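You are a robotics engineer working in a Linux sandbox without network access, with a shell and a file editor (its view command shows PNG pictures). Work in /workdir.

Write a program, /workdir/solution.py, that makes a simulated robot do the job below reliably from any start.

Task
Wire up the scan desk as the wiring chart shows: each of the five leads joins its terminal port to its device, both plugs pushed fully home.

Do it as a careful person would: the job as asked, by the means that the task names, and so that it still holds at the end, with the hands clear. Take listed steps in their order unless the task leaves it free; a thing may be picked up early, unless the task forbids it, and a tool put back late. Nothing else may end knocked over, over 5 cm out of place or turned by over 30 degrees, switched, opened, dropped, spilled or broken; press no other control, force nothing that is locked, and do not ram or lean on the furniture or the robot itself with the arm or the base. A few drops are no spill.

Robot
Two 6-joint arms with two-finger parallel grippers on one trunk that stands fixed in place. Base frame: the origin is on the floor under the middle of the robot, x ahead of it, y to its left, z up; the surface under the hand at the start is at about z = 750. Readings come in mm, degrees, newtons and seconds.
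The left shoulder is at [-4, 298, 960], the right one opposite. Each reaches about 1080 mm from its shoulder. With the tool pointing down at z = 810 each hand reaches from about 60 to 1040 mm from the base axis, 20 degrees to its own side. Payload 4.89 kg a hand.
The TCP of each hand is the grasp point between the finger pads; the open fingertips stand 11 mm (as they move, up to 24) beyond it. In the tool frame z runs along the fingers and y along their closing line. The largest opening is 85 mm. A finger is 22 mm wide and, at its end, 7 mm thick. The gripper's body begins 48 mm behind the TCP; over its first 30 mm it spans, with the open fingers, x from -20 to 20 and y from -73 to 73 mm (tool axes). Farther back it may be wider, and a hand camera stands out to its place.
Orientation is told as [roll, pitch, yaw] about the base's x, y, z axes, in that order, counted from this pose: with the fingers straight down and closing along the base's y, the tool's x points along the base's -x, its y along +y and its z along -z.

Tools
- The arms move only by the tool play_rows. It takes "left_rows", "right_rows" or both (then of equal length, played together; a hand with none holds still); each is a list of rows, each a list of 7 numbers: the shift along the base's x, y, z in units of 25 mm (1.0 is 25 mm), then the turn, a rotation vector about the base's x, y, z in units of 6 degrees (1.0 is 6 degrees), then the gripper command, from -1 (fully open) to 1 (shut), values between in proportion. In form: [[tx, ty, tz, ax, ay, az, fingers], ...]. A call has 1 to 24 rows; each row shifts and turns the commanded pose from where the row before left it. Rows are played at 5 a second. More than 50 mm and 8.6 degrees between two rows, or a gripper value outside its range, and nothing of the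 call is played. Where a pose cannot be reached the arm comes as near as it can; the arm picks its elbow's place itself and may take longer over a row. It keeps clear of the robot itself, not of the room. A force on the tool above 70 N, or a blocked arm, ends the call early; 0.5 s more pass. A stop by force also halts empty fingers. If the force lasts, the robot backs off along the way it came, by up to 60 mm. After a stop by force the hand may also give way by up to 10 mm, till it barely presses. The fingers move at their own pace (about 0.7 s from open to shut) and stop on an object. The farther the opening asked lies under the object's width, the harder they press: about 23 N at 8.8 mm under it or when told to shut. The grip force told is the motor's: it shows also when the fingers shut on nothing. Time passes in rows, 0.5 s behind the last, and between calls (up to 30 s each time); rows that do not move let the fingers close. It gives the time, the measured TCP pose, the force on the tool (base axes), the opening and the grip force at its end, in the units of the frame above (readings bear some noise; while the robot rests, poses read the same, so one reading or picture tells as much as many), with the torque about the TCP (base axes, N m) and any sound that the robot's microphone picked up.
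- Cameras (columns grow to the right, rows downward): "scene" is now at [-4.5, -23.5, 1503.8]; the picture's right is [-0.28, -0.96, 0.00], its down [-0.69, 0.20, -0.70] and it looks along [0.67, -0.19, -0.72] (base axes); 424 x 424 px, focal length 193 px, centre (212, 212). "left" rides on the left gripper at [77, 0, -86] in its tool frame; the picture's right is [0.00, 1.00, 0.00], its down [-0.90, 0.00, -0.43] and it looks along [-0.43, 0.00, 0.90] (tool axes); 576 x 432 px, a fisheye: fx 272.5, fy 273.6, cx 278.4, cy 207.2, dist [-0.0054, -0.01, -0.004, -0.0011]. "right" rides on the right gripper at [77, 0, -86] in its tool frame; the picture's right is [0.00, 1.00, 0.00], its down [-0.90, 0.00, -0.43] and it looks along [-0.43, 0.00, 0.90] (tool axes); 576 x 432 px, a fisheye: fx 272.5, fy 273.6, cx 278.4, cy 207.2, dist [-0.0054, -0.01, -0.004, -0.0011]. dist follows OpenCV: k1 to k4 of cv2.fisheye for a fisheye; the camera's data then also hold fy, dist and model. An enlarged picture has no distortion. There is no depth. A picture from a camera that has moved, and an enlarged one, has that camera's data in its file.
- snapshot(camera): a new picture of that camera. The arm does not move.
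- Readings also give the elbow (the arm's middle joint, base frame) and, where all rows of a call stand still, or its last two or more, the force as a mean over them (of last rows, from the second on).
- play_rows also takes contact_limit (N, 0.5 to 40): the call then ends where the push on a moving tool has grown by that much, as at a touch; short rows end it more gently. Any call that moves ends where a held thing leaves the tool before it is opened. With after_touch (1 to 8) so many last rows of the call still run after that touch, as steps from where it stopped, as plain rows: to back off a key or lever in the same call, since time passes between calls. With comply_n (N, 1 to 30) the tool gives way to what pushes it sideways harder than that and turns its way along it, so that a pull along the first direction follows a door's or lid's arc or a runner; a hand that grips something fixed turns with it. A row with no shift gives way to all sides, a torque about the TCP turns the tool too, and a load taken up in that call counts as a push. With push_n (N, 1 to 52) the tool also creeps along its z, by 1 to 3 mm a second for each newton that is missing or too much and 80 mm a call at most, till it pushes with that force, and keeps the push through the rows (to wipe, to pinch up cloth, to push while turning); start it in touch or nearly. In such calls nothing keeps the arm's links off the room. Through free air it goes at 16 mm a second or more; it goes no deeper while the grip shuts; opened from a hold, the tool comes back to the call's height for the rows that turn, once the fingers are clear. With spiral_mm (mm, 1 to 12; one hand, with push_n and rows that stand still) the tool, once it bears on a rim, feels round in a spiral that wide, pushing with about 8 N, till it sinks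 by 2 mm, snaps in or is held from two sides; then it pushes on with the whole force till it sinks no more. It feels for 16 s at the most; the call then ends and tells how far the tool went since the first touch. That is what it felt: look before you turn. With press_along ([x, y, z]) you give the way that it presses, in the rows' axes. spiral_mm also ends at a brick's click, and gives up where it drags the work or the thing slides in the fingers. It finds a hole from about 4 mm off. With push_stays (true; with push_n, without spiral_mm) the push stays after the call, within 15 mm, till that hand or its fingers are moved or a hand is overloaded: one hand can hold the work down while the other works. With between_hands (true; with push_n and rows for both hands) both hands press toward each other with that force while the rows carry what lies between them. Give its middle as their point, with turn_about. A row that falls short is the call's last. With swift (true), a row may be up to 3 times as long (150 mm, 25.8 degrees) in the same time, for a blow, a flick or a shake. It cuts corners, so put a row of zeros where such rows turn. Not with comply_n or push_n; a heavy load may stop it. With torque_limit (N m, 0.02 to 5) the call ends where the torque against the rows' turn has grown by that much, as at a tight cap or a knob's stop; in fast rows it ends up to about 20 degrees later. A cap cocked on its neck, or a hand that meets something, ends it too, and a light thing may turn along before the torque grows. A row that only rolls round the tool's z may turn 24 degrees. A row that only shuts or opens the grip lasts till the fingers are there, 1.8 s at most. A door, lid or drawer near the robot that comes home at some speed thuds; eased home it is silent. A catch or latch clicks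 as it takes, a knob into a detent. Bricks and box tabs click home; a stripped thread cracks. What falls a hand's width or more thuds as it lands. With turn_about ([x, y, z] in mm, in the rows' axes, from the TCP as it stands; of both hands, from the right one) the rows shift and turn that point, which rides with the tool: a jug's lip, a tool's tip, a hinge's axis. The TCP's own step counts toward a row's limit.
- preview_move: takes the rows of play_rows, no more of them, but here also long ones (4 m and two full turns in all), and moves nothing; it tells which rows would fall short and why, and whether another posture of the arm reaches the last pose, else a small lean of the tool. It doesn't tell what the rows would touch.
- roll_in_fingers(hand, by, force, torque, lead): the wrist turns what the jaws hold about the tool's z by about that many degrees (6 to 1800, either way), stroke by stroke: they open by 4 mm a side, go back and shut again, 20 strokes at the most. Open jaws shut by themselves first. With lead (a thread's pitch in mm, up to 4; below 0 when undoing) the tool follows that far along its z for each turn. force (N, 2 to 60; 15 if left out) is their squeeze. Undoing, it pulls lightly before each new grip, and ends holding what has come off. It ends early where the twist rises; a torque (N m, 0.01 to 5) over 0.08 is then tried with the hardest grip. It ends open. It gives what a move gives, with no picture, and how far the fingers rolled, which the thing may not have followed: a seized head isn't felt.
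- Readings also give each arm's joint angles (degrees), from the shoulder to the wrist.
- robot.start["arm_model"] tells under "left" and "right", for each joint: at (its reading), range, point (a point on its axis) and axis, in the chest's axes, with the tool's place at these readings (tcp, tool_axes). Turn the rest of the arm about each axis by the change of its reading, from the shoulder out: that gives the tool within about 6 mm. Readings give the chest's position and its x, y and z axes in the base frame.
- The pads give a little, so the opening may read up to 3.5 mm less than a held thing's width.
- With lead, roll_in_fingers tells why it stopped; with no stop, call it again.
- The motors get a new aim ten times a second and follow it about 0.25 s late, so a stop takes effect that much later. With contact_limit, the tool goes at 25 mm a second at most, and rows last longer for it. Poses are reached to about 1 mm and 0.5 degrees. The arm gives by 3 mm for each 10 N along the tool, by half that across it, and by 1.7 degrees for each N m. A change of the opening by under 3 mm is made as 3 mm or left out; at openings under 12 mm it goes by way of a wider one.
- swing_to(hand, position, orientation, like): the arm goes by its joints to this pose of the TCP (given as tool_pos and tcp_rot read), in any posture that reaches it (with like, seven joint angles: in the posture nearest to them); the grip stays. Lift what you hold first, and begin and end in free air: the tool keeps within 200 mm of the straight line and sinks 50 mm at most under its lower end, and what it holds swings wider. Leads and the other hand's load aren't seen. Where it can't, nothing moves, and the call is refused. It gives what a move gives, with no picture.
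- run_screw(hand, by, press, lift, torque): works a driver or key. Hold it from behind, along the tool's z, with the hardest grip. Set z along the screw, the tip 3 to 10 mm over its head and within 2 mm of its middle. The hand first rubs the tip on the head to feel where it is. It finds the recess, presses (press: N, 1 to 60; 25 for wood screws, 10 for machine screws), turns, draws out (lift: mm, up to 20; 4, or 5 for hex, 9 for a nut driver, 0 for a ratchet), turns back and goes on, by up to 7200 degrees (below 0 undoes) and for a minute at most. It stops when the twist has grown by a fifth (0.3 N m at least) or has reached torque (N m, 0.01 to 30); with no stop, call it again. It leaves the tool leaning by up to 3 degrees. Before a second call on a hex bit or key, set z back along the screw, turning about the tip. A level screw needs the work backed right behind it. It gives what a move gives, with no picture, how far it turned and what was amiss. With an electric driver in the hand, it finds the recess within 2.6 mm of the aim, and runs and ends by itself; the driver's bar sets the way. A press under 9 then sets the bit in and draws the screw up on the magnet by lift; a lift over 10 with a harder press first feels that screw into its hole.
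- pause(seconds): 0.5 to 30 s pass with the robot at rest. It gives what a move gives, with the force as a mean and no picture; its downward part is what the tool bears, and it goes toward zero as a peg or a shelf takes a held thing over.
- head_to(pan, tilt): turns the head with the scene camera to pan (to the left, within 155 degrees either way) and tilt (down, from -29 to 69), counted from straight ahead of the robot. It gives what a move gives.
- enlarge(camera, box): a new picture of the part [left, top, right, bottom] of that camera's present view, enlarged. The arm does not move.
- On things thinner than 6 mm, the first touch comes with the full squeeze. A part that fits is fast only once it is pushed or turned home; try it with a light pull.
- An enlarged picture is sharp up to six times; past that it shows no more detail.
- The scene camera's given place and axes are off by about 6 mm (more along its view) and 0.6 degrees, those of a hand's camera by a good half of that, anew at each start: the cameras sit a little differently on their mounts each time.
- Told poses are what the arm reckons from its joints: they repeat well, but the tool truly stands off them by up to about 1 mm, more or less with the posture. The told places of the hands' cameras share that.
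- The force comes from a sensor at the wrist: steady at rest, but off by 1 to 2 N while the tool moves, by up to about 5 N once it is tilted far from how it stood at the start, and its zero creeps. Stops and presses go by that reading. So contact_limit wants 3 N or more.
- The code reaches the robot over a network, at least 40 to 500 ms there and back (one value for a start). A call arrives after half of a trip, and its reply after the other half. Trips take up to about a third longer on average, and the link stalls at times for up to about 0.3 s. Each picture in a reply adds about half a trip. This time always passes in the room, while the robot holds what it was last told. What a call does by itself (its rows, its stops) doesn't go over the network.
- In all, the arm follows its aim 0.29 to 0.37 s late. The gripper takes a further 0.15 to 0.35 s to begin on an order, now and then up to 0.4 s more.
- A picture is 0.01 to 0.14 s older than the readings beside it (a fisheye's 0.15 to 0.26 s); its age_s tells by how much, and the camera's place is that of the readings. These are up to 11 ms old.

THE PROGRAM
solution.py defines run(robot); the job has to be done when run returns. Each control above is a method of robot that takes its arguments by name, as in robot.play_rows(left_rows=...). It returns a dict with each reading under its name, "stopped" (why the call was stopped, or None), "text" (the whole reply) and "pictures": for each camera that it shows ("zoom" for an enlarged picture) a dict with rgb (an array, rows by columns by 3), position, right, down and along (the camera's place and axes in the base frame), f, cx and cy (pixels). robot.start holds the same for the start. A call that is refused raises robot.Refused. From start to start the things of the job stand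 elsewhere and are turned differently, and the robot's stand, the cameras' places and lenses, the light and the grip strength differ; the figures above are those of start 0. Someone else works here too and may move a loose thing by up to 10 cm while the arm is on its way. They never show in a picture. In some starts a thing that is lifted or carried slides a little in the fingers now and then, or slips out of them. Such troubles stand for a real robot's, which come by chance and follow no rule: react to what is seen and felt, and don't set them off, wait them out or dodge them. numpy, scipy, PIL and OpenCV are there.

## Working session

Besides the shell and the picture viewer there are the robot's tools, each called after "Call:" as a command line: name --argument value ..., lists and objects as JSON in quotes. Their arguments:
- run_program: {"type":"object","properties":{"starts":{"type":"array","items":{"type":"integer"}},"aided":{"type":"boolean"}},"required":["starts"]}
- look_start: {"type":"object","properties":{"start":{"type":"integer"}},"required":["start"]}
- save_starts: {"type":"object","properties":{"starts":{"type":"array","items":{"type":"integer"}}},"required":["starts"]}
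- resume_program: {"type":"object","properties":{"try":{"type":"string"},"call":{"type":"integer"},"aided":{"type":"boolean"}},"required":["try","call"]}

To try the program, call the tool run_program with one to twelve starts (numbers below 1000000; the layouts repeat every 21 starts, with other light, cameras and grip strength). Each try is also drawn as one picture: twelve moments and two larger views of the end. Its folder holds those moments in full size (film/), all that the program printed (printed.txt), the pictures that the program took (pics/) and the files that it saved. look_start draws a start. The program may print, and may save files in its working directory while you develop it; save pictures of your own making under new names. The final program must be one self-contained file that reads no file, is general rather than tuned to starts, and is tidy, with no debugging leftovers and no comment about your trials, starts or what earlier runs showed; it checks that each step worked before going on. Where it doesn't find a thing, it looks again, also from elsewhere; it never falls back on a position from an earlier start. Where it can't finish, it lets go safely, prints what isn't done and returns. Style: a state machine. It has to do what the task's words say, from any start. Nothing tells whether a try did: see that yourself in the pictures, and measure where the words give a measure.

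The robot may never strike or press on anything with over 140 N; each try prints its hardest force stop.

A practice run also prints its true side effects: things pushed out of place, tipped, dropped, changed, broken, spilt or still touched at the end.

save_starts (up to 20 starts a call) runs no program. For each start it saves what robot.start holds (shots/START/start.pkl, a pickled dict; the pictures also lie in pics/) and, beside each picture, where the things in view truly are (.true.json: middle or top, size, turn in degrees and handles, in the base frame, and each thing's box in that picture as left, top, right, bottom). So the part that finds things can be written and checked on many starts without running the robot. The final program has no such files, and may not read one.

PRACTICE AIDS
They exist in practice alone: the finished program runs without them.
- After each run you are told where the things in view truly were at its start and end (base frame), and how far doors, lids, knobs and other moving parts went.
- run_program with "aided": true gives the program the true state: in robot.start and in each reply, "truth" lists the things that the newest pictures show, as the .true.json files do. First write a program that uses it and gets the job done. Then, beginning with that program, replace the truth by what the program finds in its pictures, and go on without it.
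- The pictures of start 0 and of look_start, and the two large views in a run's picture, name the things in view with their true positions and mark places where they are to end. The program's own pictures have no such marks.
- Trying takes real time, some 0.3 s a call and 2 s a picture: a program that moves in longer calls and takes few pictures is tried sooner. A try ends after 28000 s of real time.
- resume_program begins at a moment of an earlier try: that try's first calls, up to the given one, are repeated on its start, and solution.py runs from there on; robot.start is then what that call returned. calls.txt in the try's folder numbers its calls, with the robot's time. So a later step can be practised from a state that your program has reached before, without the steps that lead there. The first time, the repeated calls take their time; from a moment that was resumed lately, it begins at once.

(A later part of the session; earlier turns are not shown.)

Call:
run_program --starts '[73,76,81,51,58,105,44,47,57,59,62,43]'

```text
start 73: the program ran to its end; ended at 878 s after 494 calls; force stops 0; side effects: none; picture: runs/026_start73/film.png
truly, at the start (base frame, mm): green lead middle [711.0, 89.0, 752.0]; green plug middle [853.0, 76.0, 755.0], turned -108.0 degrees; green plug middle [832.0, 14.0, 755.0], turned -108.0 degrees; blue lead middle [684.0, -29.0, 754.0]; blue plug middle [818.0, -73.0, 755.0], turned -121.0 degrees; blue plug middle [786.0, -130.0, 755.0], turned -127.0 degrees; red lead middle [717.0, -217.0, 753.0]; red plug middle [854.0, -170.0, 755.0], turned -87.0 degrees; red plug middle [855.0, -236.0, 755.0], turned -88.0 degrees; yellow lead middle [662.0, -326.0, 754.0]; yellow plug middle [802.0, -303.0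, 757.0], turned -96.0 degrees; yellow plug middle [801.0, -373.0, 757.0], turned -95.0 degrees; purple lead middle [712.0, -419.0, 753.0]; purple plug middle [857.0, -425.0, 755.0], turned -104.0 degrees; purple plug middle [839.0, -488.0, 755.0], turned -107.0 degrees
truly, at the end (base frame, mm): green lead middle [777.0, -28.0, 771.0]; green plug middle [901.0, 125.0, 793.0], turned -90.0 degrees; green plug middle [901.0, -185.0, 793.0], turned -90.0 degrees; blue lead middle [764.0, -71.0, 767.0]; blue plug middle [900.0, -20.0, 793.0], turned -90.0 degrees; blue plug middle [901.0, -140.0, 793.0], turned -90.0 degrees; red lead middle [767.0, -304.0, 768.0]; red plug middle [900.0, -230.0, 793.0], turned -90.0 degrees; yellow lead middle [810.0, -393.0, 776.0]; yellow plug middle [902.0, -275.0, 793.0], turned -90.0 degrees; yellow plug middle [903.0, -517.0, 793.0], turned -90.0 degrees; purple lead middle [782.0, -496.0, 772.0]; purple plug middle [903.0, -320.0, 793.0], turned -90.0 degrees; purple plug middle [903.0, -642.0, 793.0], turned -90.0 degrees

start 76: the program ran to its end; ended at 888 s after 500 calls; force stops 0; side effects: none; picture: runs/026_start76/film.png
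truly, at the start (base frame, mm): green lead middle [700.0, -36.0, 753.0]; green plug middle [795.0, 73.0, 755.0], turned -57.0 degrees; green plug middle [831.0, 15.0, 755.0], turned -52.0 degrees; blue lead middle [708.0, -100.0, 754.0]; blue plug middle [854.0, -88.0, 755.0], turned -97.0 degrees; blue plug middle [837.0, -154.0, 755.0], turned -97.0 degrees; red lead middle [691.0, -202.0, 753.0]; red plug middle [830.0, -223.0, 755.0], turned -107.0 degrees; red plug middle [809.0, -285.0, 755.0], turned -109.0 degrees; yellow lead middle [669.0, -531.0, 755.0]; yellow plug middle [759.0, -419.0, 756.0], turned -61.0 degrees; yellow plug middle [801.0, -473.0, 756.0], turned -50.0 degrees; purple lead middle [650.0, -562.0, 753.0]; purple plug middle [787.0, -523.0, 756.0], turned -71.0 degrees; purple plug middle [792.0, -595.0, 756.0], turned -94.0 degrees
truly, at the end (base frame, mm): green lead middle [778.0, -79.0, 769.0]; green plug middle [900.0, 75.0, 793.0], turned -90.0 degrees; green plug middle [900.0, -235.0, 794.0], turned -90.0 degrees; blue lead middle [763.0, -133.0, 768.0]; blue plug middle [900.0, -70.0, 793.0], turned -90.0 degrees; blue plug middle [900.0, -190.0, 793.0], turned -90.0 degrees; red lead middle [765.0, -379.0, 769.0]; red plug middle [900.0, -460.0, 793.0], turned -90.0 degrees; yellow lead middle [768.0, -447.0, 767.0]; yellow plug middle [902.0, -325.0, 793.0], turned -90.0 degrees; yellow plug middle [902.0, -567.0, 793.0], turned -90.0 degrees; purple lead middle [779.0, -532.0, 770.0]; purple plug middle [903.0, -370.0, 793.0], turned -90.0 degrees; purple plug middle [903.0, -692.0, 793.0], turned -90.0 degrees

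start 81: the program ran to its end; ended at 724 s after 463 calls; force stops 0; side effects: none; picture: runs/026_start81/film.png
truly, at the start (base frame, mm): green lead middle [582.0, -9.0, 746.0]; green plug middle [712.0, 47.0, 755.0], turned -80.0 degrees; green plug middle [723.0, -18.0, 755.0], turned -80.0 degrees; blue lead middle [665.0, -188.0, 753.0]; blue plug middle [764.0, -84.0, 755.0], turned -62.0 degrees; blue plug middle [796.0, -141.0, 755.0], turned -62.0 degrees; red lead middle [695.0, -314.0, 755.0]; red plug middle [811.0, -230.0, 755.0], turned -67.0 degrees; red plug middle [836.0, -291.0, 755.0], turned -69.0 degrees; yellow lead middle [673.0, -345.0, 754.0]; yellow plug middle [821.0, -385.0, 757.0], turned -107.0 degrees; yellow plug middle [776.0, -425.0, 756.0], turned -117.0 degrees; purple lead middle [638.0, -568.0, 752.0]; purple plug middle [782.0, -578.0, 755.0], turned -107.0 degrees; purple plug middle [763.0, -641.0, 755.0], turned -107.0 degrees
truly, at the end (base frame, mm): green lead middle [778.0, -79.0, 768.0]; green plug middle [901.0, 74.0, 793.0], turned -90.0 degrees; green plug middle [900.0, -235.0, 794.0], turned -90.0 degrees; blue lead middle [806.0, -209.0, 771.0]; blue plug middle [900.0, -70.0, 793.0], turned -90.0 degrees; blue plug middle [900.0, -191.0, 793.0], turned -90.0 degrees; red lead middle [777.0, -325.0, 768.0]; red plug middle [900.0, -281.0, 793.0], turned -90.0 degrees; red plug middle [900.0, -461.0, 793.0], turned -90.0 degrees; yellow lead middle [820.0, -412.0, 773.0]; yellow plug middle [902.0, -326.0, 793.0], turned -90.0 degrees; yellow plug middle [902.0, -568.0, 793.0], turned -90.0 degrees; purple lead middle [780.0, -533.0, 768.0]; purple plug middle [903.0, -370.0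, 793.0], turned -90.0 degrees; purple plug middle [903.0, -692.0, 793.0], turned -90.0 degrees

start 51: the program ran to its end; ended at 708 s after 477 calls; force stops 0; side effects: none; picture: runs/026_start51/film.png
truly, at the start (base frame, mm): green lead middle [711.0, 79.0, 752.0]; green plug middle [853.0, 65.0, 755.0], turned -109.0 degrees; green plug middle [831.0, 3.0, 755.0], turned -109.0 degrees; blue lead middle [696.0, -208.0, 752.0]; blue plug middle [795.0, -105.0, 755.0], turned -58.0 degrees; blue plug middle [830.0, -161.0, 755.0], turned -58.0 degrees; red lead middle [689.0, -282.0, 755.0]; red plug middle [825.0, -240.0, 755.0], turned -89.0 degrees; red plug middle [829.0, -307.0, 755.0], turned -89.0 degrees; yellow lead middle [695.0, -382.0, 754.0]; yellow plug middle [846.0, -358.0, 756.0], turned -90.0 degrees; yellow plug middle [823.0, -422.0, 757.0], turned -90.0 degrees; purple lead middle [718.0, -487.0, 753.0]; purple plug middle [859.0, -463.0, 755.0], turned -93.0 degrees; purple plug middle [857.0, -528.0, 755.0], turned -93.0 degrees
truly, at the end (base frame, mm): green lead middle [777.0, -79.0, 771.0]; green plug middle [900.0, 75.0, 793.0], turned -90.0 degrees; green plug middle [900.0, -235.0, 793.0], turned -90.0 degrees; blue lead middle [764.0, -126.0, 767.0]; blue plug middle [900.0, -70.0, 793.0], turned -90.0 degrees; blue plug middle [900.0, -190.0, 793.0], turned -90.0 degrees; red lead middle [764.0, -363.0, 767.0]; red plug middle [900.0, -280.0, 793.0], turned -90.0 degrees; red plug middle [900.0, -460.0, 793.0], turned -90.0 degrees; yellow lead middle [796.0, -410.0, 772.0]; yellow plug middle [903.0, -325.0, 793.0], turned -90.0 degrees; yellow plug middle [902.0, -567.0, 793.0], turned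 -91.0 degrees; purple lead middle [788.0, -541.0, 771.0]; purple plug middle [903.0, -370.0, 793.0], turned -89.0 degrees; purple plug middle [903.0, -692.0, 793.0], turned -90.0 degrees

start 58: the program ran to its end; ended at 723 s after 445 calls; force stops 0; side effects: none; picture: runs/026_start58/film.png
truly, at the start (base frame, mm): green lead middle [589.0, 1.0, 748.0]; green plug middle [715.0, 65.0, 755.0], turned -77.0 degrees; green plug middle [731.0, 1.0, 755.0], turned -77.0 degrees; blue lead middle [650.0, -131.0, 754.0]; blue plug middle [783.0, -88.0, 755.0], turned -83.0 degrees; blue plug middle [793.0, -153.0, 755.0], turned -89.0 degrees; red lead middle [719.0, -140.0, 752.0]; red plug middle [857.0, -137.0, 755.0], turned -104.0 degrees; red plug middle [850.0, -203.0, 755.0], turned -101.0 degrees; yellow lead middle [673.0, -414.0, 752.0]; yellow plug middle [817.0, -408.0, 756.0], turned -101.0 degrees; yellow plug middle [804.0, -473.0, 756.0], turned -101.0 degrees; purple lead middle [725.0, -576.0, 752.0]; purple plug middle [868.0, -556.0, 755.0], turned -95.0 degrees; purple plug middle [862.0, -622.0, 755.0], turned -95.0 degrees
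truly, at the end (base frame, mm): green lead middle [778.0, -79.0, 770.0]; green plug middle [900.0, 75.0, 793.0], turned -90.0 degrees; green plug middle [901.0, -235.0, 793.0], turned -90.0 degrees; blue lead middle [779.0, -178.0, 770.0]; blue plug middle [900.0, -70.0, 793.0], turned -90.0 degrees; blue plug middle [900.0, -190.0, 794.0], turned -90.0 degrees; red lead middle [765.0, -360.0, 768.0]; red plug middle [901.0, -280.0, 793.0], turned -90.0 degrees; red plug middle [900.0, -460.0, 793.0], turned -90.0 degrees; yellow lead middle [769.0, -443.0, 767.0]; yellow plug middle [902.0, -325.0, 793.0], turned -90.0 degrees; yellow plug middle [903.0, -567.0, 793.0], turned -90.0 degrees; purple lead middle [779.0, -533.0, 770.0]; purple plug middle [903.0, -370.0, 793.0], turned -89.0 degrees; purple plug middle [903.0, -692.0, 793.0], turned -90.0 degrees

start 105: the program ran to its end; ended at 732 s after 466 calls; force stops 0; side effects: none; picture: runs/026_start105/film.png
truly, at the start (base frame, mm): green lead middle [646.0, -17.0, 752.0]; green plug middle [785.0, 14.0, 755.0], turned -91.0 degrees; green plug middle [784.0, -52.0, 755.0], turned -91.0 degrees; blue lead middle [724.0, -22.0, 756.0]; blue plug middle [869.0, -18.0, 755.0], turned -102.0 degrees; blue plug middle [856.0, -83.0, 755.0], turned -102.0 degrees; red lead middle [721.0, -179.0, 752.0]; red plug middle [830.0, -270.0, 755.0], turned -117.0 degrees; yellow lead middle [704.0, -471.0, 752.0]; yellow plug middle [786.0, -363.0, 756.0], turned -60.0 degrees; yellow plug middle [846.0, -412.0, 756.0], turned -52.0 degrees; purple lead middle [700.0, -504.0, 754.0]; purple plug middle [844.0, -505.0, 756.0], turned -105.0 degrees; purple plug middle [828.0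, -574.0, 755.0], turned -103.0 degrees
truly, at the end (base frame, mm): green lead middle [778.0, -28.0, 769.0]; green plug middle [900.0, 125.0, 793.0], turned -90.0 degrees; green plug middle [900.0, -185.0, 793.0], turned -90.0 degrees; blue lead middle [761.0, -88.0, 770.0]; blue plug middle [900.0, -20.0, 793.0], turned -90.0 degrees; blue plug middle [900.0, -140.0, 793.0], turned -90.0 degrees; red lead middle [765.0, -325.0, 768.0]; red plug middle [900.0, -230.0, 793.0], turned -90.0 degrees; red plug middle [901.0, -410.0, 793.0], turned -90.0 degrees; yellow lead middle [768.0, -401.0, 768.0]; yellow plug middle [903.0, -275.0, 793.0], turned -90.0 degrees; yellow plug middle [903.0, -517.0, 793.0], turned -90.0 degrees; purple lead middle [779.0, -483.0, 770.0]; purple plug middle [903.0, -320.0, 793.0], turned -90.0 degrees; purple plug middle [903.0, -642.0, 793.0], turned -90.0 degrees

start 44: the program ran to its end; ended at 725 s after 451 calls; force stops 0; side effects: none; picture: runs/026_start44/film.png
truly, at the start (base frame, mm): green lead middle [626.0, 85.0, 752.0]; green plug middle [768.0, 75.0, 755.0], turned -108.0 degrees; green plug middle [748.0, 12.0, 755.0], turned -108.0 degrees; blue lead middle [670.0, -68.0, 752.0]; blue plug middle [812.0, -83.0, 755.0], turned -109.0 degrees; blue plug middle [790.0, -145.0, 755.0], turned -109.0 degrees; red lead middle [692.0, -357.0, 753.0]; red plug middle [845.0, -325.0, 755.0], turned -91.0 degrees; red plug middle [813.0, -385.0, 756.0], turned -83.0 degrees; yellow lead middle [713.0, -413.0, 753.0]; yellow plug middle [848.0, -444.0, 756.0], turned -111.0 degrees; yellow plug middle [831.0, -503.0, 756.0], turned -112.0 degrees; purple lead middle [632.0, -623.0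, 752.0]; purple plug middle [766.0, -570.0, 755.0], turned -81.0 degrees; purple plug middle [776.0, -634.0, 755.0], turned -81.0 degrees
truly, at the end (base frame, mm): green lead middle [777.0, -78.0, 770.0]; green plug middle [900.0, 75.0, 793.0], turned -90.0 degrees; green plug middle [900.0, -235.0, 792.0], turned -90.0 degrees; blue lead middle [765.0, -121.0, 767.0]; blue plug middle [901.0, -70.0, 793.0], turned -90.0 degrees; blue plug middle [901.0, -190.0, 793.0], turned -90.0 degrees; red lead middle [783.0, -332.0, 770.0]; red plug middle [901.0, -280.0, 793.0], turned -90.0 degrees; red plug middle [900.0, -460.0, 793.0], turned -90.0 degrees; yellow lead middle [770.0, -451.0, 767.0]; yellow plug middle [902.0, -325.0, 793.0], turned -90.0 degrees; yellow plug middle [903.0, -567.0, 793.0], turned -90.0 degrees; purple lead middle [779.0, -534.0, 769.0]; purple plug middle [903.0, -370.0, 793.0], turned -90.0 degrees; purple plug middle [903.0, -692.0, 793.0], turned -90.0 degrees

start 47: the program ran to its end; ended at 789 s after 470 calls; force stops 0; side effects: none; picture: runs/026_start47/film.png
truly, at the start (base frame, mm): green lead middle [600.0, -34.0, 749.0]; green plug middle [741.0, -27.0, 755.0], turned -101.0 degrees; green plug middle [729.0, -92.0, 755.0], turned -101.0 degrees; blue lead middle [704.0, -98.0, 754.0]; blue plug middle [850.0, -62.0, 755.0], turned -112.0 degrees; blue plug middle [825.0, -123.0, 755.0], turned -112.0 degrees; red lead middle [671.0, -254.0, 752.0]; red plug middle [820.0, -237.0, 755.0], turned -95.0 degrees; red plug middle [797.0, -302.0, 755.0], turned -95.0 degrees; yellow lead middle [722.0, -389.0, 752.0]; yellow plug middle [865.0, -366.0, 756.0], turned -91.0 degrees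; yellow plug middle [858.0, -432.0, 756.0], turned -96.0 degrees; purple lead middle [600.0, -508.0, 749.0]; purple plug middle [740.0, -472.0, 755.0], turned -88.0 degrees; purple plug middle [742.0, -536.0, 755.0], turned -88.0 degrees
truly, at the end (base frame, mm): green lead middle [778.0, -79.0, 771.0]; green plug middle [901.0, 74.0, 793.0], turned -90.0 degrees; green plug middle [900.0, -235.0, 793.0], turned -90.0 degrees; blue lead middle [771.0, -170.0, 768.0]; blue plug middle [900.0, -70.0, 793.0], turned -90.0 degrees; blue plug middle [900.0, -190.0, 793.0], turned -90.0 degrees; red lead middle [765.0, -377.0, 767.0]; red plug middle [900.0, -461.0, 793.0], turned -90.0 degrees; yellow lead middle [768.0, -450.0, 768.0]; yellow plug middle [902.0, -325.0, 793.0], turned -90.0 degrees; yellow plug middle [902.0, -567.0, 793.0], turned -90.0 degrees; purple lead middle [779.0, -534.0, 770.0]; purple plug middle [903.0, -370.0, 793.0], turned -90.0 degrees; purple plug middle [903.0, -692.0, 793.0], turned -90.0 degrees

start 57: the program ran to its end; ended at 759 s after 478 calls; force stops 0; side effects: none; picture: runs/026_start57/film.png
truly, at the start (base frame, mm): green lead middle [678.0, 90.0, 752.0]; green plug middle [816.0, 53.0, 755.0], turned -118.0 degrees; green plug middle [784.0, -5.0, 755.0], turned -118.0 degrees; blue lead middle [645.0, -74.0, 752.0]; blue plug middle [785.0, -96.0, 755.0], turned -112.0 degrees; blue plug middle [760.0, -157.0, 755.0], turned -112.0 degrees; red lead middle [728.0, -111.0, 754.0]; red plug middle [868.0, -129.0, 755.0], turned -108.0 degrees; yellow lead middle [636.0, -305.0, 752.0]; yellow plug middle [779.0, -287.0, 756.0], turned -96.0 degrees; yellow plug middle [771.0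, -353.0, 756.0], turned -96.0 degrees; purple lead middle [660.0, -506.0, 752.0]; purple plug middle [799.0, -465.0, 755.0], turned -87.0 degrees; purple plug middle [803.0, -530.0, 755.0], turned -87.0 degrees
truly, at the end (base frame, mm): green lead middle [777.0, -78.0, 771.0]; green plug middle [901.0, 75.0, 793.0], turned -90.0 degrees; green plug middle [901.0, -235.0, 793.0], turned -90.0 degrees; blue lead middle [764.0, -122.0, 767.0]; blue plug middle [900.0, -70.0, 793.0], turned -90.0 degrees; blue plug middle [901.0, -190.0, 793.0], turned -90.0 degrees; red lead middle [764.0, -364.0, 769.0]; red plug middle [901.0, -280.0, 793.0], turned -90.0 degrees; yellow lead middle [769.0, -450.0, 767.0]; yellow plug middle [903.0, -325.0, 793.0], turned -90.0 degrees; yellow plug middle [903.0, -567.0, 793.0], turned -90.0 degrees; purple lead middle [779.0, -533.0, 769.0]; purple plug middle [903.0, -370.0, 793.0], turned -90.0 degrees; purple plug middle [903.0, -692.0, 793.0], turned -90.0 degrees

start 59: the program ran to its end; ended at 710 s after 478 calls; force stops 0; side effects: none; picture: runs/026_start59/film.png
truly, at the start (base frame, mm): green lead middle [608.0, -60.0, 751.0]; green plug middle [746.0, -24.0, 755.0], turned -89.0 degrees; green plug middle [747.0, -90.0, 755.0], turned -89.0 degrees; blue lead middle [705.0, -187.0, 752.0]; blue plug middle [833.0, -124.0, 755.0], turned -77.0 degrees; blue plug middle [847.0, -188.0, 755.0], turned -77.0 degrees; red lead middle [703.0, -354.0, 753.0]; red plug middle [799.0, -255.0, 755.0], turned -56.0 degrees; red plug middle [841.0, -302.0, 755.0], turned -63.0 degrees; yellow lead middle [697.0, -413.0, 753.0]; yellow plug middle [841.0, -408.0, 756.0], turned -101.0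 degrees; yellow plug middle [825.0, -491.0, 756.0], turned -111.0 degrees; purple lead middle [647.0, -503.0, 754.0]; purple plug middle [773.0, -515.0, 755.0], turned -117.0 degrees; purple plug middle [783.0, -596.0, 755.0], turned -110.0 degrees
truly, at the end (base frame, mm): green lead middle [777.0, -79.0, 771.0]; green plug middle [901.0, 74.0, 793.0], turned -90.0 degrees; green plug middle [900.0, -235.0, 793.0], turned -90.0 degrees; blue lead middle [764.0, -141.0, 767.0]; blue plug middle [900.0, -70.0, 793.0], turned -90.0 degrees; blue plug middle [900.0, -190.0, 793.0], turned -90.0 degrees; red lead middle [788.0, -329.0, 771.0]; red plug middle [900.0, -280.0, 793.0], turned -90.0 degrees; red plug middle [900.0, -460.0, 793.0], turned -90.0 degrees; yellow lead middle [769.0, -448.0, 768.0]; yellow plug middle [902.0, -325.0, 793.0], turned -90.0 degrees; yellow plug middle [902.0, -568.0, 793.0], turned -90.0 degrees; purple lead middle [779.0, -534.0, 769.0]; purple plug middle [903.0, -370.0, 793.0], turned -90.0 degrees; purple plug middle [903.0, -692.0, 793.0], turned -90.0 degrees

start 62: the program ran to its end; ended at 679 s after 431 calls; force stops 0; side effects: none; picture: runs/026_start62/film.png
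truly, at the start (base frame, mm): green lead middle [717.0, -14.0, 752.0]; green plug middle [839.0, 56.0, 755.0], turned -76.0 degrees; green plug middle [861.0, -7.0, 755.0], turned -74.0 degrees; blue lead middle [729.0, -42.0, 754.0]; blue plug middle [869.0, -65.0, 755.0], turned -111.0 degrees; blue plug middle [847.0, -114.0, 755.0], turned -100.0 degrees; red lead middle [723.0, -310.0, 752.0]; red plug middle [854.0, -254.0, 755.0], turned -53.0 degrees; yellow lead middle [676.0, -478.0, 752.0]; yellow plug middle [817.0, -444.0, 756.0], turned -90.0 degrees; yellow plug middle [817.0, -510.0, 756.0], turned -89.0 degrees; purple lead middle [655.0, -553.0, 754.0]; purple plug middle [790.0, -584.0, 755.0], turned -118.0 degrees; purple plug middle [774.0, -646.0, 755.0], turned -110.0 degrees
truly, at the end (base frame, mm): green lead middle [777.0, -78.0, 771.0]; green plug middle [901.0, 75.0, 793.0], turned -90.0 degrees; green plug middle [900.0, -235.0, 793.0], turned -90.0 degrees; blue lead middle [764.0, -135.0, 767.0]; blue plug middle [900.0, -70.0, 793.0], turned -90.0 degrees; blue plug middle [901.0, -190.0, 793.0], turned -90.0 degrees; red lead middle [764.0, -376.0, 769.0]; red plug middle [901.0, -280.0, 793.0], turned -90.0 degrees; yellow lead middle [769.0, -450.0, 767.0]; yellow plug middle [902.0, -325.0, 793.0], turned -90.0 degrees; yellow plug middle [903.0, -567.0, 793.0], turned -90.0 degrees; purple lead middle [779.0, -533.0, 770.0]; purple plug middle [903.0, -370.0, 793.0], turned -90.0 degrees; purple plug middle [903.0, -692.0, 793.0], turned -90.0 degrees

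start 43: the program ran to its end; ended at 597 s after 406 calls; force stops 0; side effects: none; picture: runs/026_start43/film.png
truly, at the start (base frame, mm): green lead middle [662.0, 104.0, 752.0]; green plug middle [804.0, 98.0, 755.0], turned -106.0 degrees; green plug middle [786.0, 34.0, 755.0], turned -106.0 degrees; blue lead middle [675.0, -154.0, 752.0]; blue plug middle [799.0, -82.0, 755.0], turned -72.0 degrees; blue plug middle [816.0, -146.0, 755.0], turned -75.0 degrees; red lead middle [690.0, -293.0, 752.0]; red plug middle [806.0, -227.0, 755.0], turned -76.0 degrees; red plug middle [842.0, -290.0, 755.0], turned -79.0 degrees; yellow lead middle [724.0, -439.0, 752.0]; yellow plug middle [868.0, -445.0, 756.0], turned -106.0 degrees; yellow plug middle [850.0, -509.0, 756.0], turned -106.0 degrees; purple lead middle [683.0, -609.0, 752.0]; purple plug middle [828.0, -612.0, 755.0], turned -104.0 degrees; purple plug middle [811.0, -676.0, 755.0], turned -105.0 degrees
truly, at the end (base frame, mm): green lead middle [778.0, -83.0, 771.0]; green plug middle [901.0, 75.0, 793.0], turned -90.0 degrees; green plug middle [900.0, -235.0, 793.0], turned -90.0 degrees; blue lead middle [765.0, -121.0, 767.0]; blue plug middle [900.0, -70.0, 793.0], turned -90.0 degrees; blue plug middle [901.0, -190.0, 793.0], turned -90.0 degrees; red lead middle [765.0, -378.0, 769.0]; red plug middle [900.0, -280.0, 793.0], turned -90.0 degrees; yellow lead middle [769.0, -442.0, 767.0]; yellow plug middle [902.0, -325.0, 793.0], turned -90.0 degrees; yellow plug middle [903.0, -567.0, 793.0], turned -90.0 degrees; purple lead middle [779.0, -533.0, 770.0]; purple plug middle [903.0, -370.0, 793.0], turned -90.0 degrees; purple plug middle [903.0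, -692.0, 793.0], turned -90.0 degrees
```

```bash
cd /workdir && python dev/sum.py 026 | cut -c1-330; grep -h "^mounts" runs/026_*/log.txt | cut -c1-90
```

```text
##### 026_start105
  s9  s2 
 179 s0 v40 (798 14 755 h-1 0.90) shift@2Hc3L> v44 (798 45 755 h0 0.90) ok 
 257 clear8:s6 v52 (856 -508 756 h-17 0.89) shift@-14c0>  s8 
 353 clear7:s5 v67 (795 -357 756 h32 0.90) shift@-14c0>  s7  s4  s3  s1  s5  s6 c c c c c c c c c c END 731
##### 026_start43
  s9  s1  s5  s8  s7  s4  s2  s6  s3  s0 c c c c c c c c c c END 597
##### 026_start44
  s1  s2  s9  s4  s0  s3 
 407 clear8:s6 v73 (782 -560 756 h22 0.89) shift@-14c0>  s8 
 499 clear7:s5 v88 (863 -449 756 h-27 0.90) shift@-14c0>  s7  s5  s6 c c c c c c c c c c END 724
##### 026_start47
 
  78 s0 v25 (756 -30 755 h-10 0.87) shift@-30Hc5> v29 (756 6 755 h-0 0.91) ok  s9  s2 
 281 clear8:s6 v53 (753 -457 756 h48 0.89) shift@-14c0>  s8 
 383 clear7:s5 v68 (878 -365 756 h11 0.90) shift@-14c0L>  s7  s4  s3  s1  s5  s6 c c c c c c c c c c END 789
##### 026_start51
  s1  s9  s0 
 222 clear8:s6 v49 (874 -463 756 h-6 0.89) shift@-22c0>  s8 
 314 clear7:s5 v64 (860 -358 756 h-1 0.90) shift@-14c0>  s2  s7  s4 
 498 s5 v95 (892 -559 756 h-27 0.81) shift@-57c7> v99 (798 -540 756 h-35 0.90) t(0.3,2) a(1.4,6) OK[12.8 0.8 -1.1]  s3  s6 c c c c c c c c c c END 707
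##### 026_start57
  s9  s0 
 184 s1 v41 (799 -102 755 h-22 0.88) shift@-26Hc2> v45 (769 -113 755 h-27 0.90) ok 
 265 clear8:s6 v53 (812 -459 756 h35 0.89) shift@-14c0>  s8  s5  s6  s7 
 525 s2 v92 (790 -176 755 h-20 1.00) shift@-6c0> v96 (829 -206 755 h-25 0.90) ok 
 602 s4 v104 (808 -24 761 r0 p5 h78 0.90) shift@-18Hc2L> v108 (836 -117 755 h40 0.90) ok  s3 c c c c c c c c c c END 758
##### 026_start58
  s9  s5 
 192 s1 v41 (798 -88 755 h7 0.89) shift@2c1> v45 (818 -66 755 h2 0.90) ok  s0 
 329 clear8:s6 v61 (880 -558 756 h-5 0.89) shift@-14c0L>  s8  s7  s2  s4  s6  s3 c c c c c c c c c c END 722
##### 026_start59
  s9  s0  s2 
 223 clear1:s3 v49 (763 -97 755 h-27 0.90) shift@-14c0>  s1 
 316 clear8:s6 v64 (802 -502 756 h26 0.89) shift@-14c0> 
 354 s8 v71 (837 -495 756 h-21 0.90) t(1.1,2) a(0.8,0) OK[12.4 -0.3 0.4] 
 404 clear7:s5 v79 (854 -410 756 h-14 0.90) shift@-14c0>  s7  s4  s5  s3  s6 c c c c c c c c c c END 710
##### 026_start62
  s9  s5  s0 
 242 clear8:s6 v49 (818 -580 756 h-3 0.89) shift@-14c0>  s8  s7  s4 
 445 s2 v80 (860 -117 755 h-19 0.90) t(0.2,2) a(0.8,3) OK[8.4 0.6 -0.1]  s1  s3  s6 c c c c c c c c c c END 679
##### 026_start73
  s0  s1  s9  s5 
 323 clear8:s6 v56 (873 -428 756 h-20 0.89) shift@-22c0> 
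 370 s8 v63 (777 -528 756 h-44 0.87) shift@-2Hc6L> v67 (806 -498 756 h-26 0.89) shift@-14Hc2L> v71 (846 -489 756 h-25 0.89) shift@-10Hc2L> v75 (834 -571 756 h-48 0.90) ok  s7  s4  s2  s3 
 757 s6 v115 (901 -549 756 h-17 0.89) shift@-14c3L> v119 (827 -573 756 h-36 0.89) ok c c c c c c c c c c END 877
##### 026_start76
  s9  s1  s5  s0  s2 
 386 clear8:s6 v64 (855 -552 756 h-30 0.89) shift@-14c0>  s8  s7 
 547 s4 v87 (845 -226 755 h-20 0.90) shift@-10c0> v91 (846 -204 755 h4 0.92) shift@-142c15> v95 (726 -218 755 h64 0.89) shift@-2c1> v99 (846 -249 755 h29 0.90) ok 
 709 s3 v107 (869 7 755 h27 0.90) t(0.4,6) a(0.2,0) x[3.3 0.6 -0.0] a(0.3,0) x[3.4 0.7 0.8] a(0.8,1) OK[9.4 0.6 -0.6]  s6 c c c c c c c c c c9:0.7/.79 END 888
##### 026_start81
  s9 
 126 s1 v32 (777 -77 755 h28 0.90) t(0.1,1) a(0.9,3) OK[8.9 -0.0 -0.1]  s0  s5 
 289 clear8:s6 v56 (805 -571 756 h7 0.89) shift@-14c0>  s8  s7 
 436 s2 v79 (885 -261 755 h63 0.87) shift@-14c3L> v83 (856 -258 755 h56 0.89) ok 
 514 s4 v91 (906 -264 755 r-5 p23 h-13 0.90) shift@-26c2L> v95 (867 -132 757 r2 p1 h31 0.78) ok  s3  s6 c c c c c c c c c c END 724
mounts [-3.9 -0.5 5.0 0.2 -0.2 0.1] [-0.5 0.6 -2.6 -0.1 0.0 -0.0] errors [0.4 0.5 0.8] x [
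mounts [-4.1 -0.7 -0.1 0.2 -0.3 0.0] [-1.0 1.0 1.1 -0.3 -0.1 -0.2] errors [0.4 1.1 1.1] x 
mounts [-1.6 3.5 3.7 -0.0 -0.0 -0.1] [2.9 -1.3 -4.1 0.0 0.0 -0.1] errors [0.4 0.8 0.8] x [
mounts [0.6 2.5 -0.7 0.2 -0.0 -0.0] [-1.9 1.8 -4.9 0.3 0.2 0.2] errors [0.3 0.3 0.3] x [91
mounts [3.5 -1.4 0.3 0.5 -0.1 -0.1] [2.8 0.0 -0.5 -0.4 0.1 -0.3] errors [0.7 0.9 0.9] x [9
mounts [5.4 -3.2 0.1 0.1 -0.0 0.2] [-0.4 -4.4 1.3 0.2 -0.1 0.1] errors [0.4 0.6 0.6] x [91
mounts [-0.9 0.5 -4.6 -0.2 -0.1 -0.1] [-3.8 2.4 3.1 0.2 -0.2 0.1] errors [0.8 1.1 1.9] x [
mounts [-4.5 -2.4 2.0 0.0 -0.0 0.2] [1.6 -0.5 -2.1 0.2 -0.2 -0.7] errors [0.4 0.4 0.6] x [
mounts [2.4 0.8 -3.4 0.3 -0.1 0.1] [-1.1 2.6 0.5 0.2 -0.2 0.2] errors [0.5 0.5 0.6] x [914
mounts [-2.8 -0.6 6.3 0.0 0.1 -0.2] [-1.7 -0.8 -1.5 0.2 -0.2 0.2] errors [0.3 0.4 0.5] x [
mounts [-5.4 4.0 3.7 -0.2 0.1 -0.3] [2.8 -5.3 -2.4 0.1 -0.1 0.1] errors [1.0 1.3 1.5] x [9
mounts [1.0 0.4 -2.0 -0.0 0.1 -0.1] [2.1 1.8 0.2 -0.3 -0.0 -0.0] errors [0.5 0.6 0.8] x [9
```

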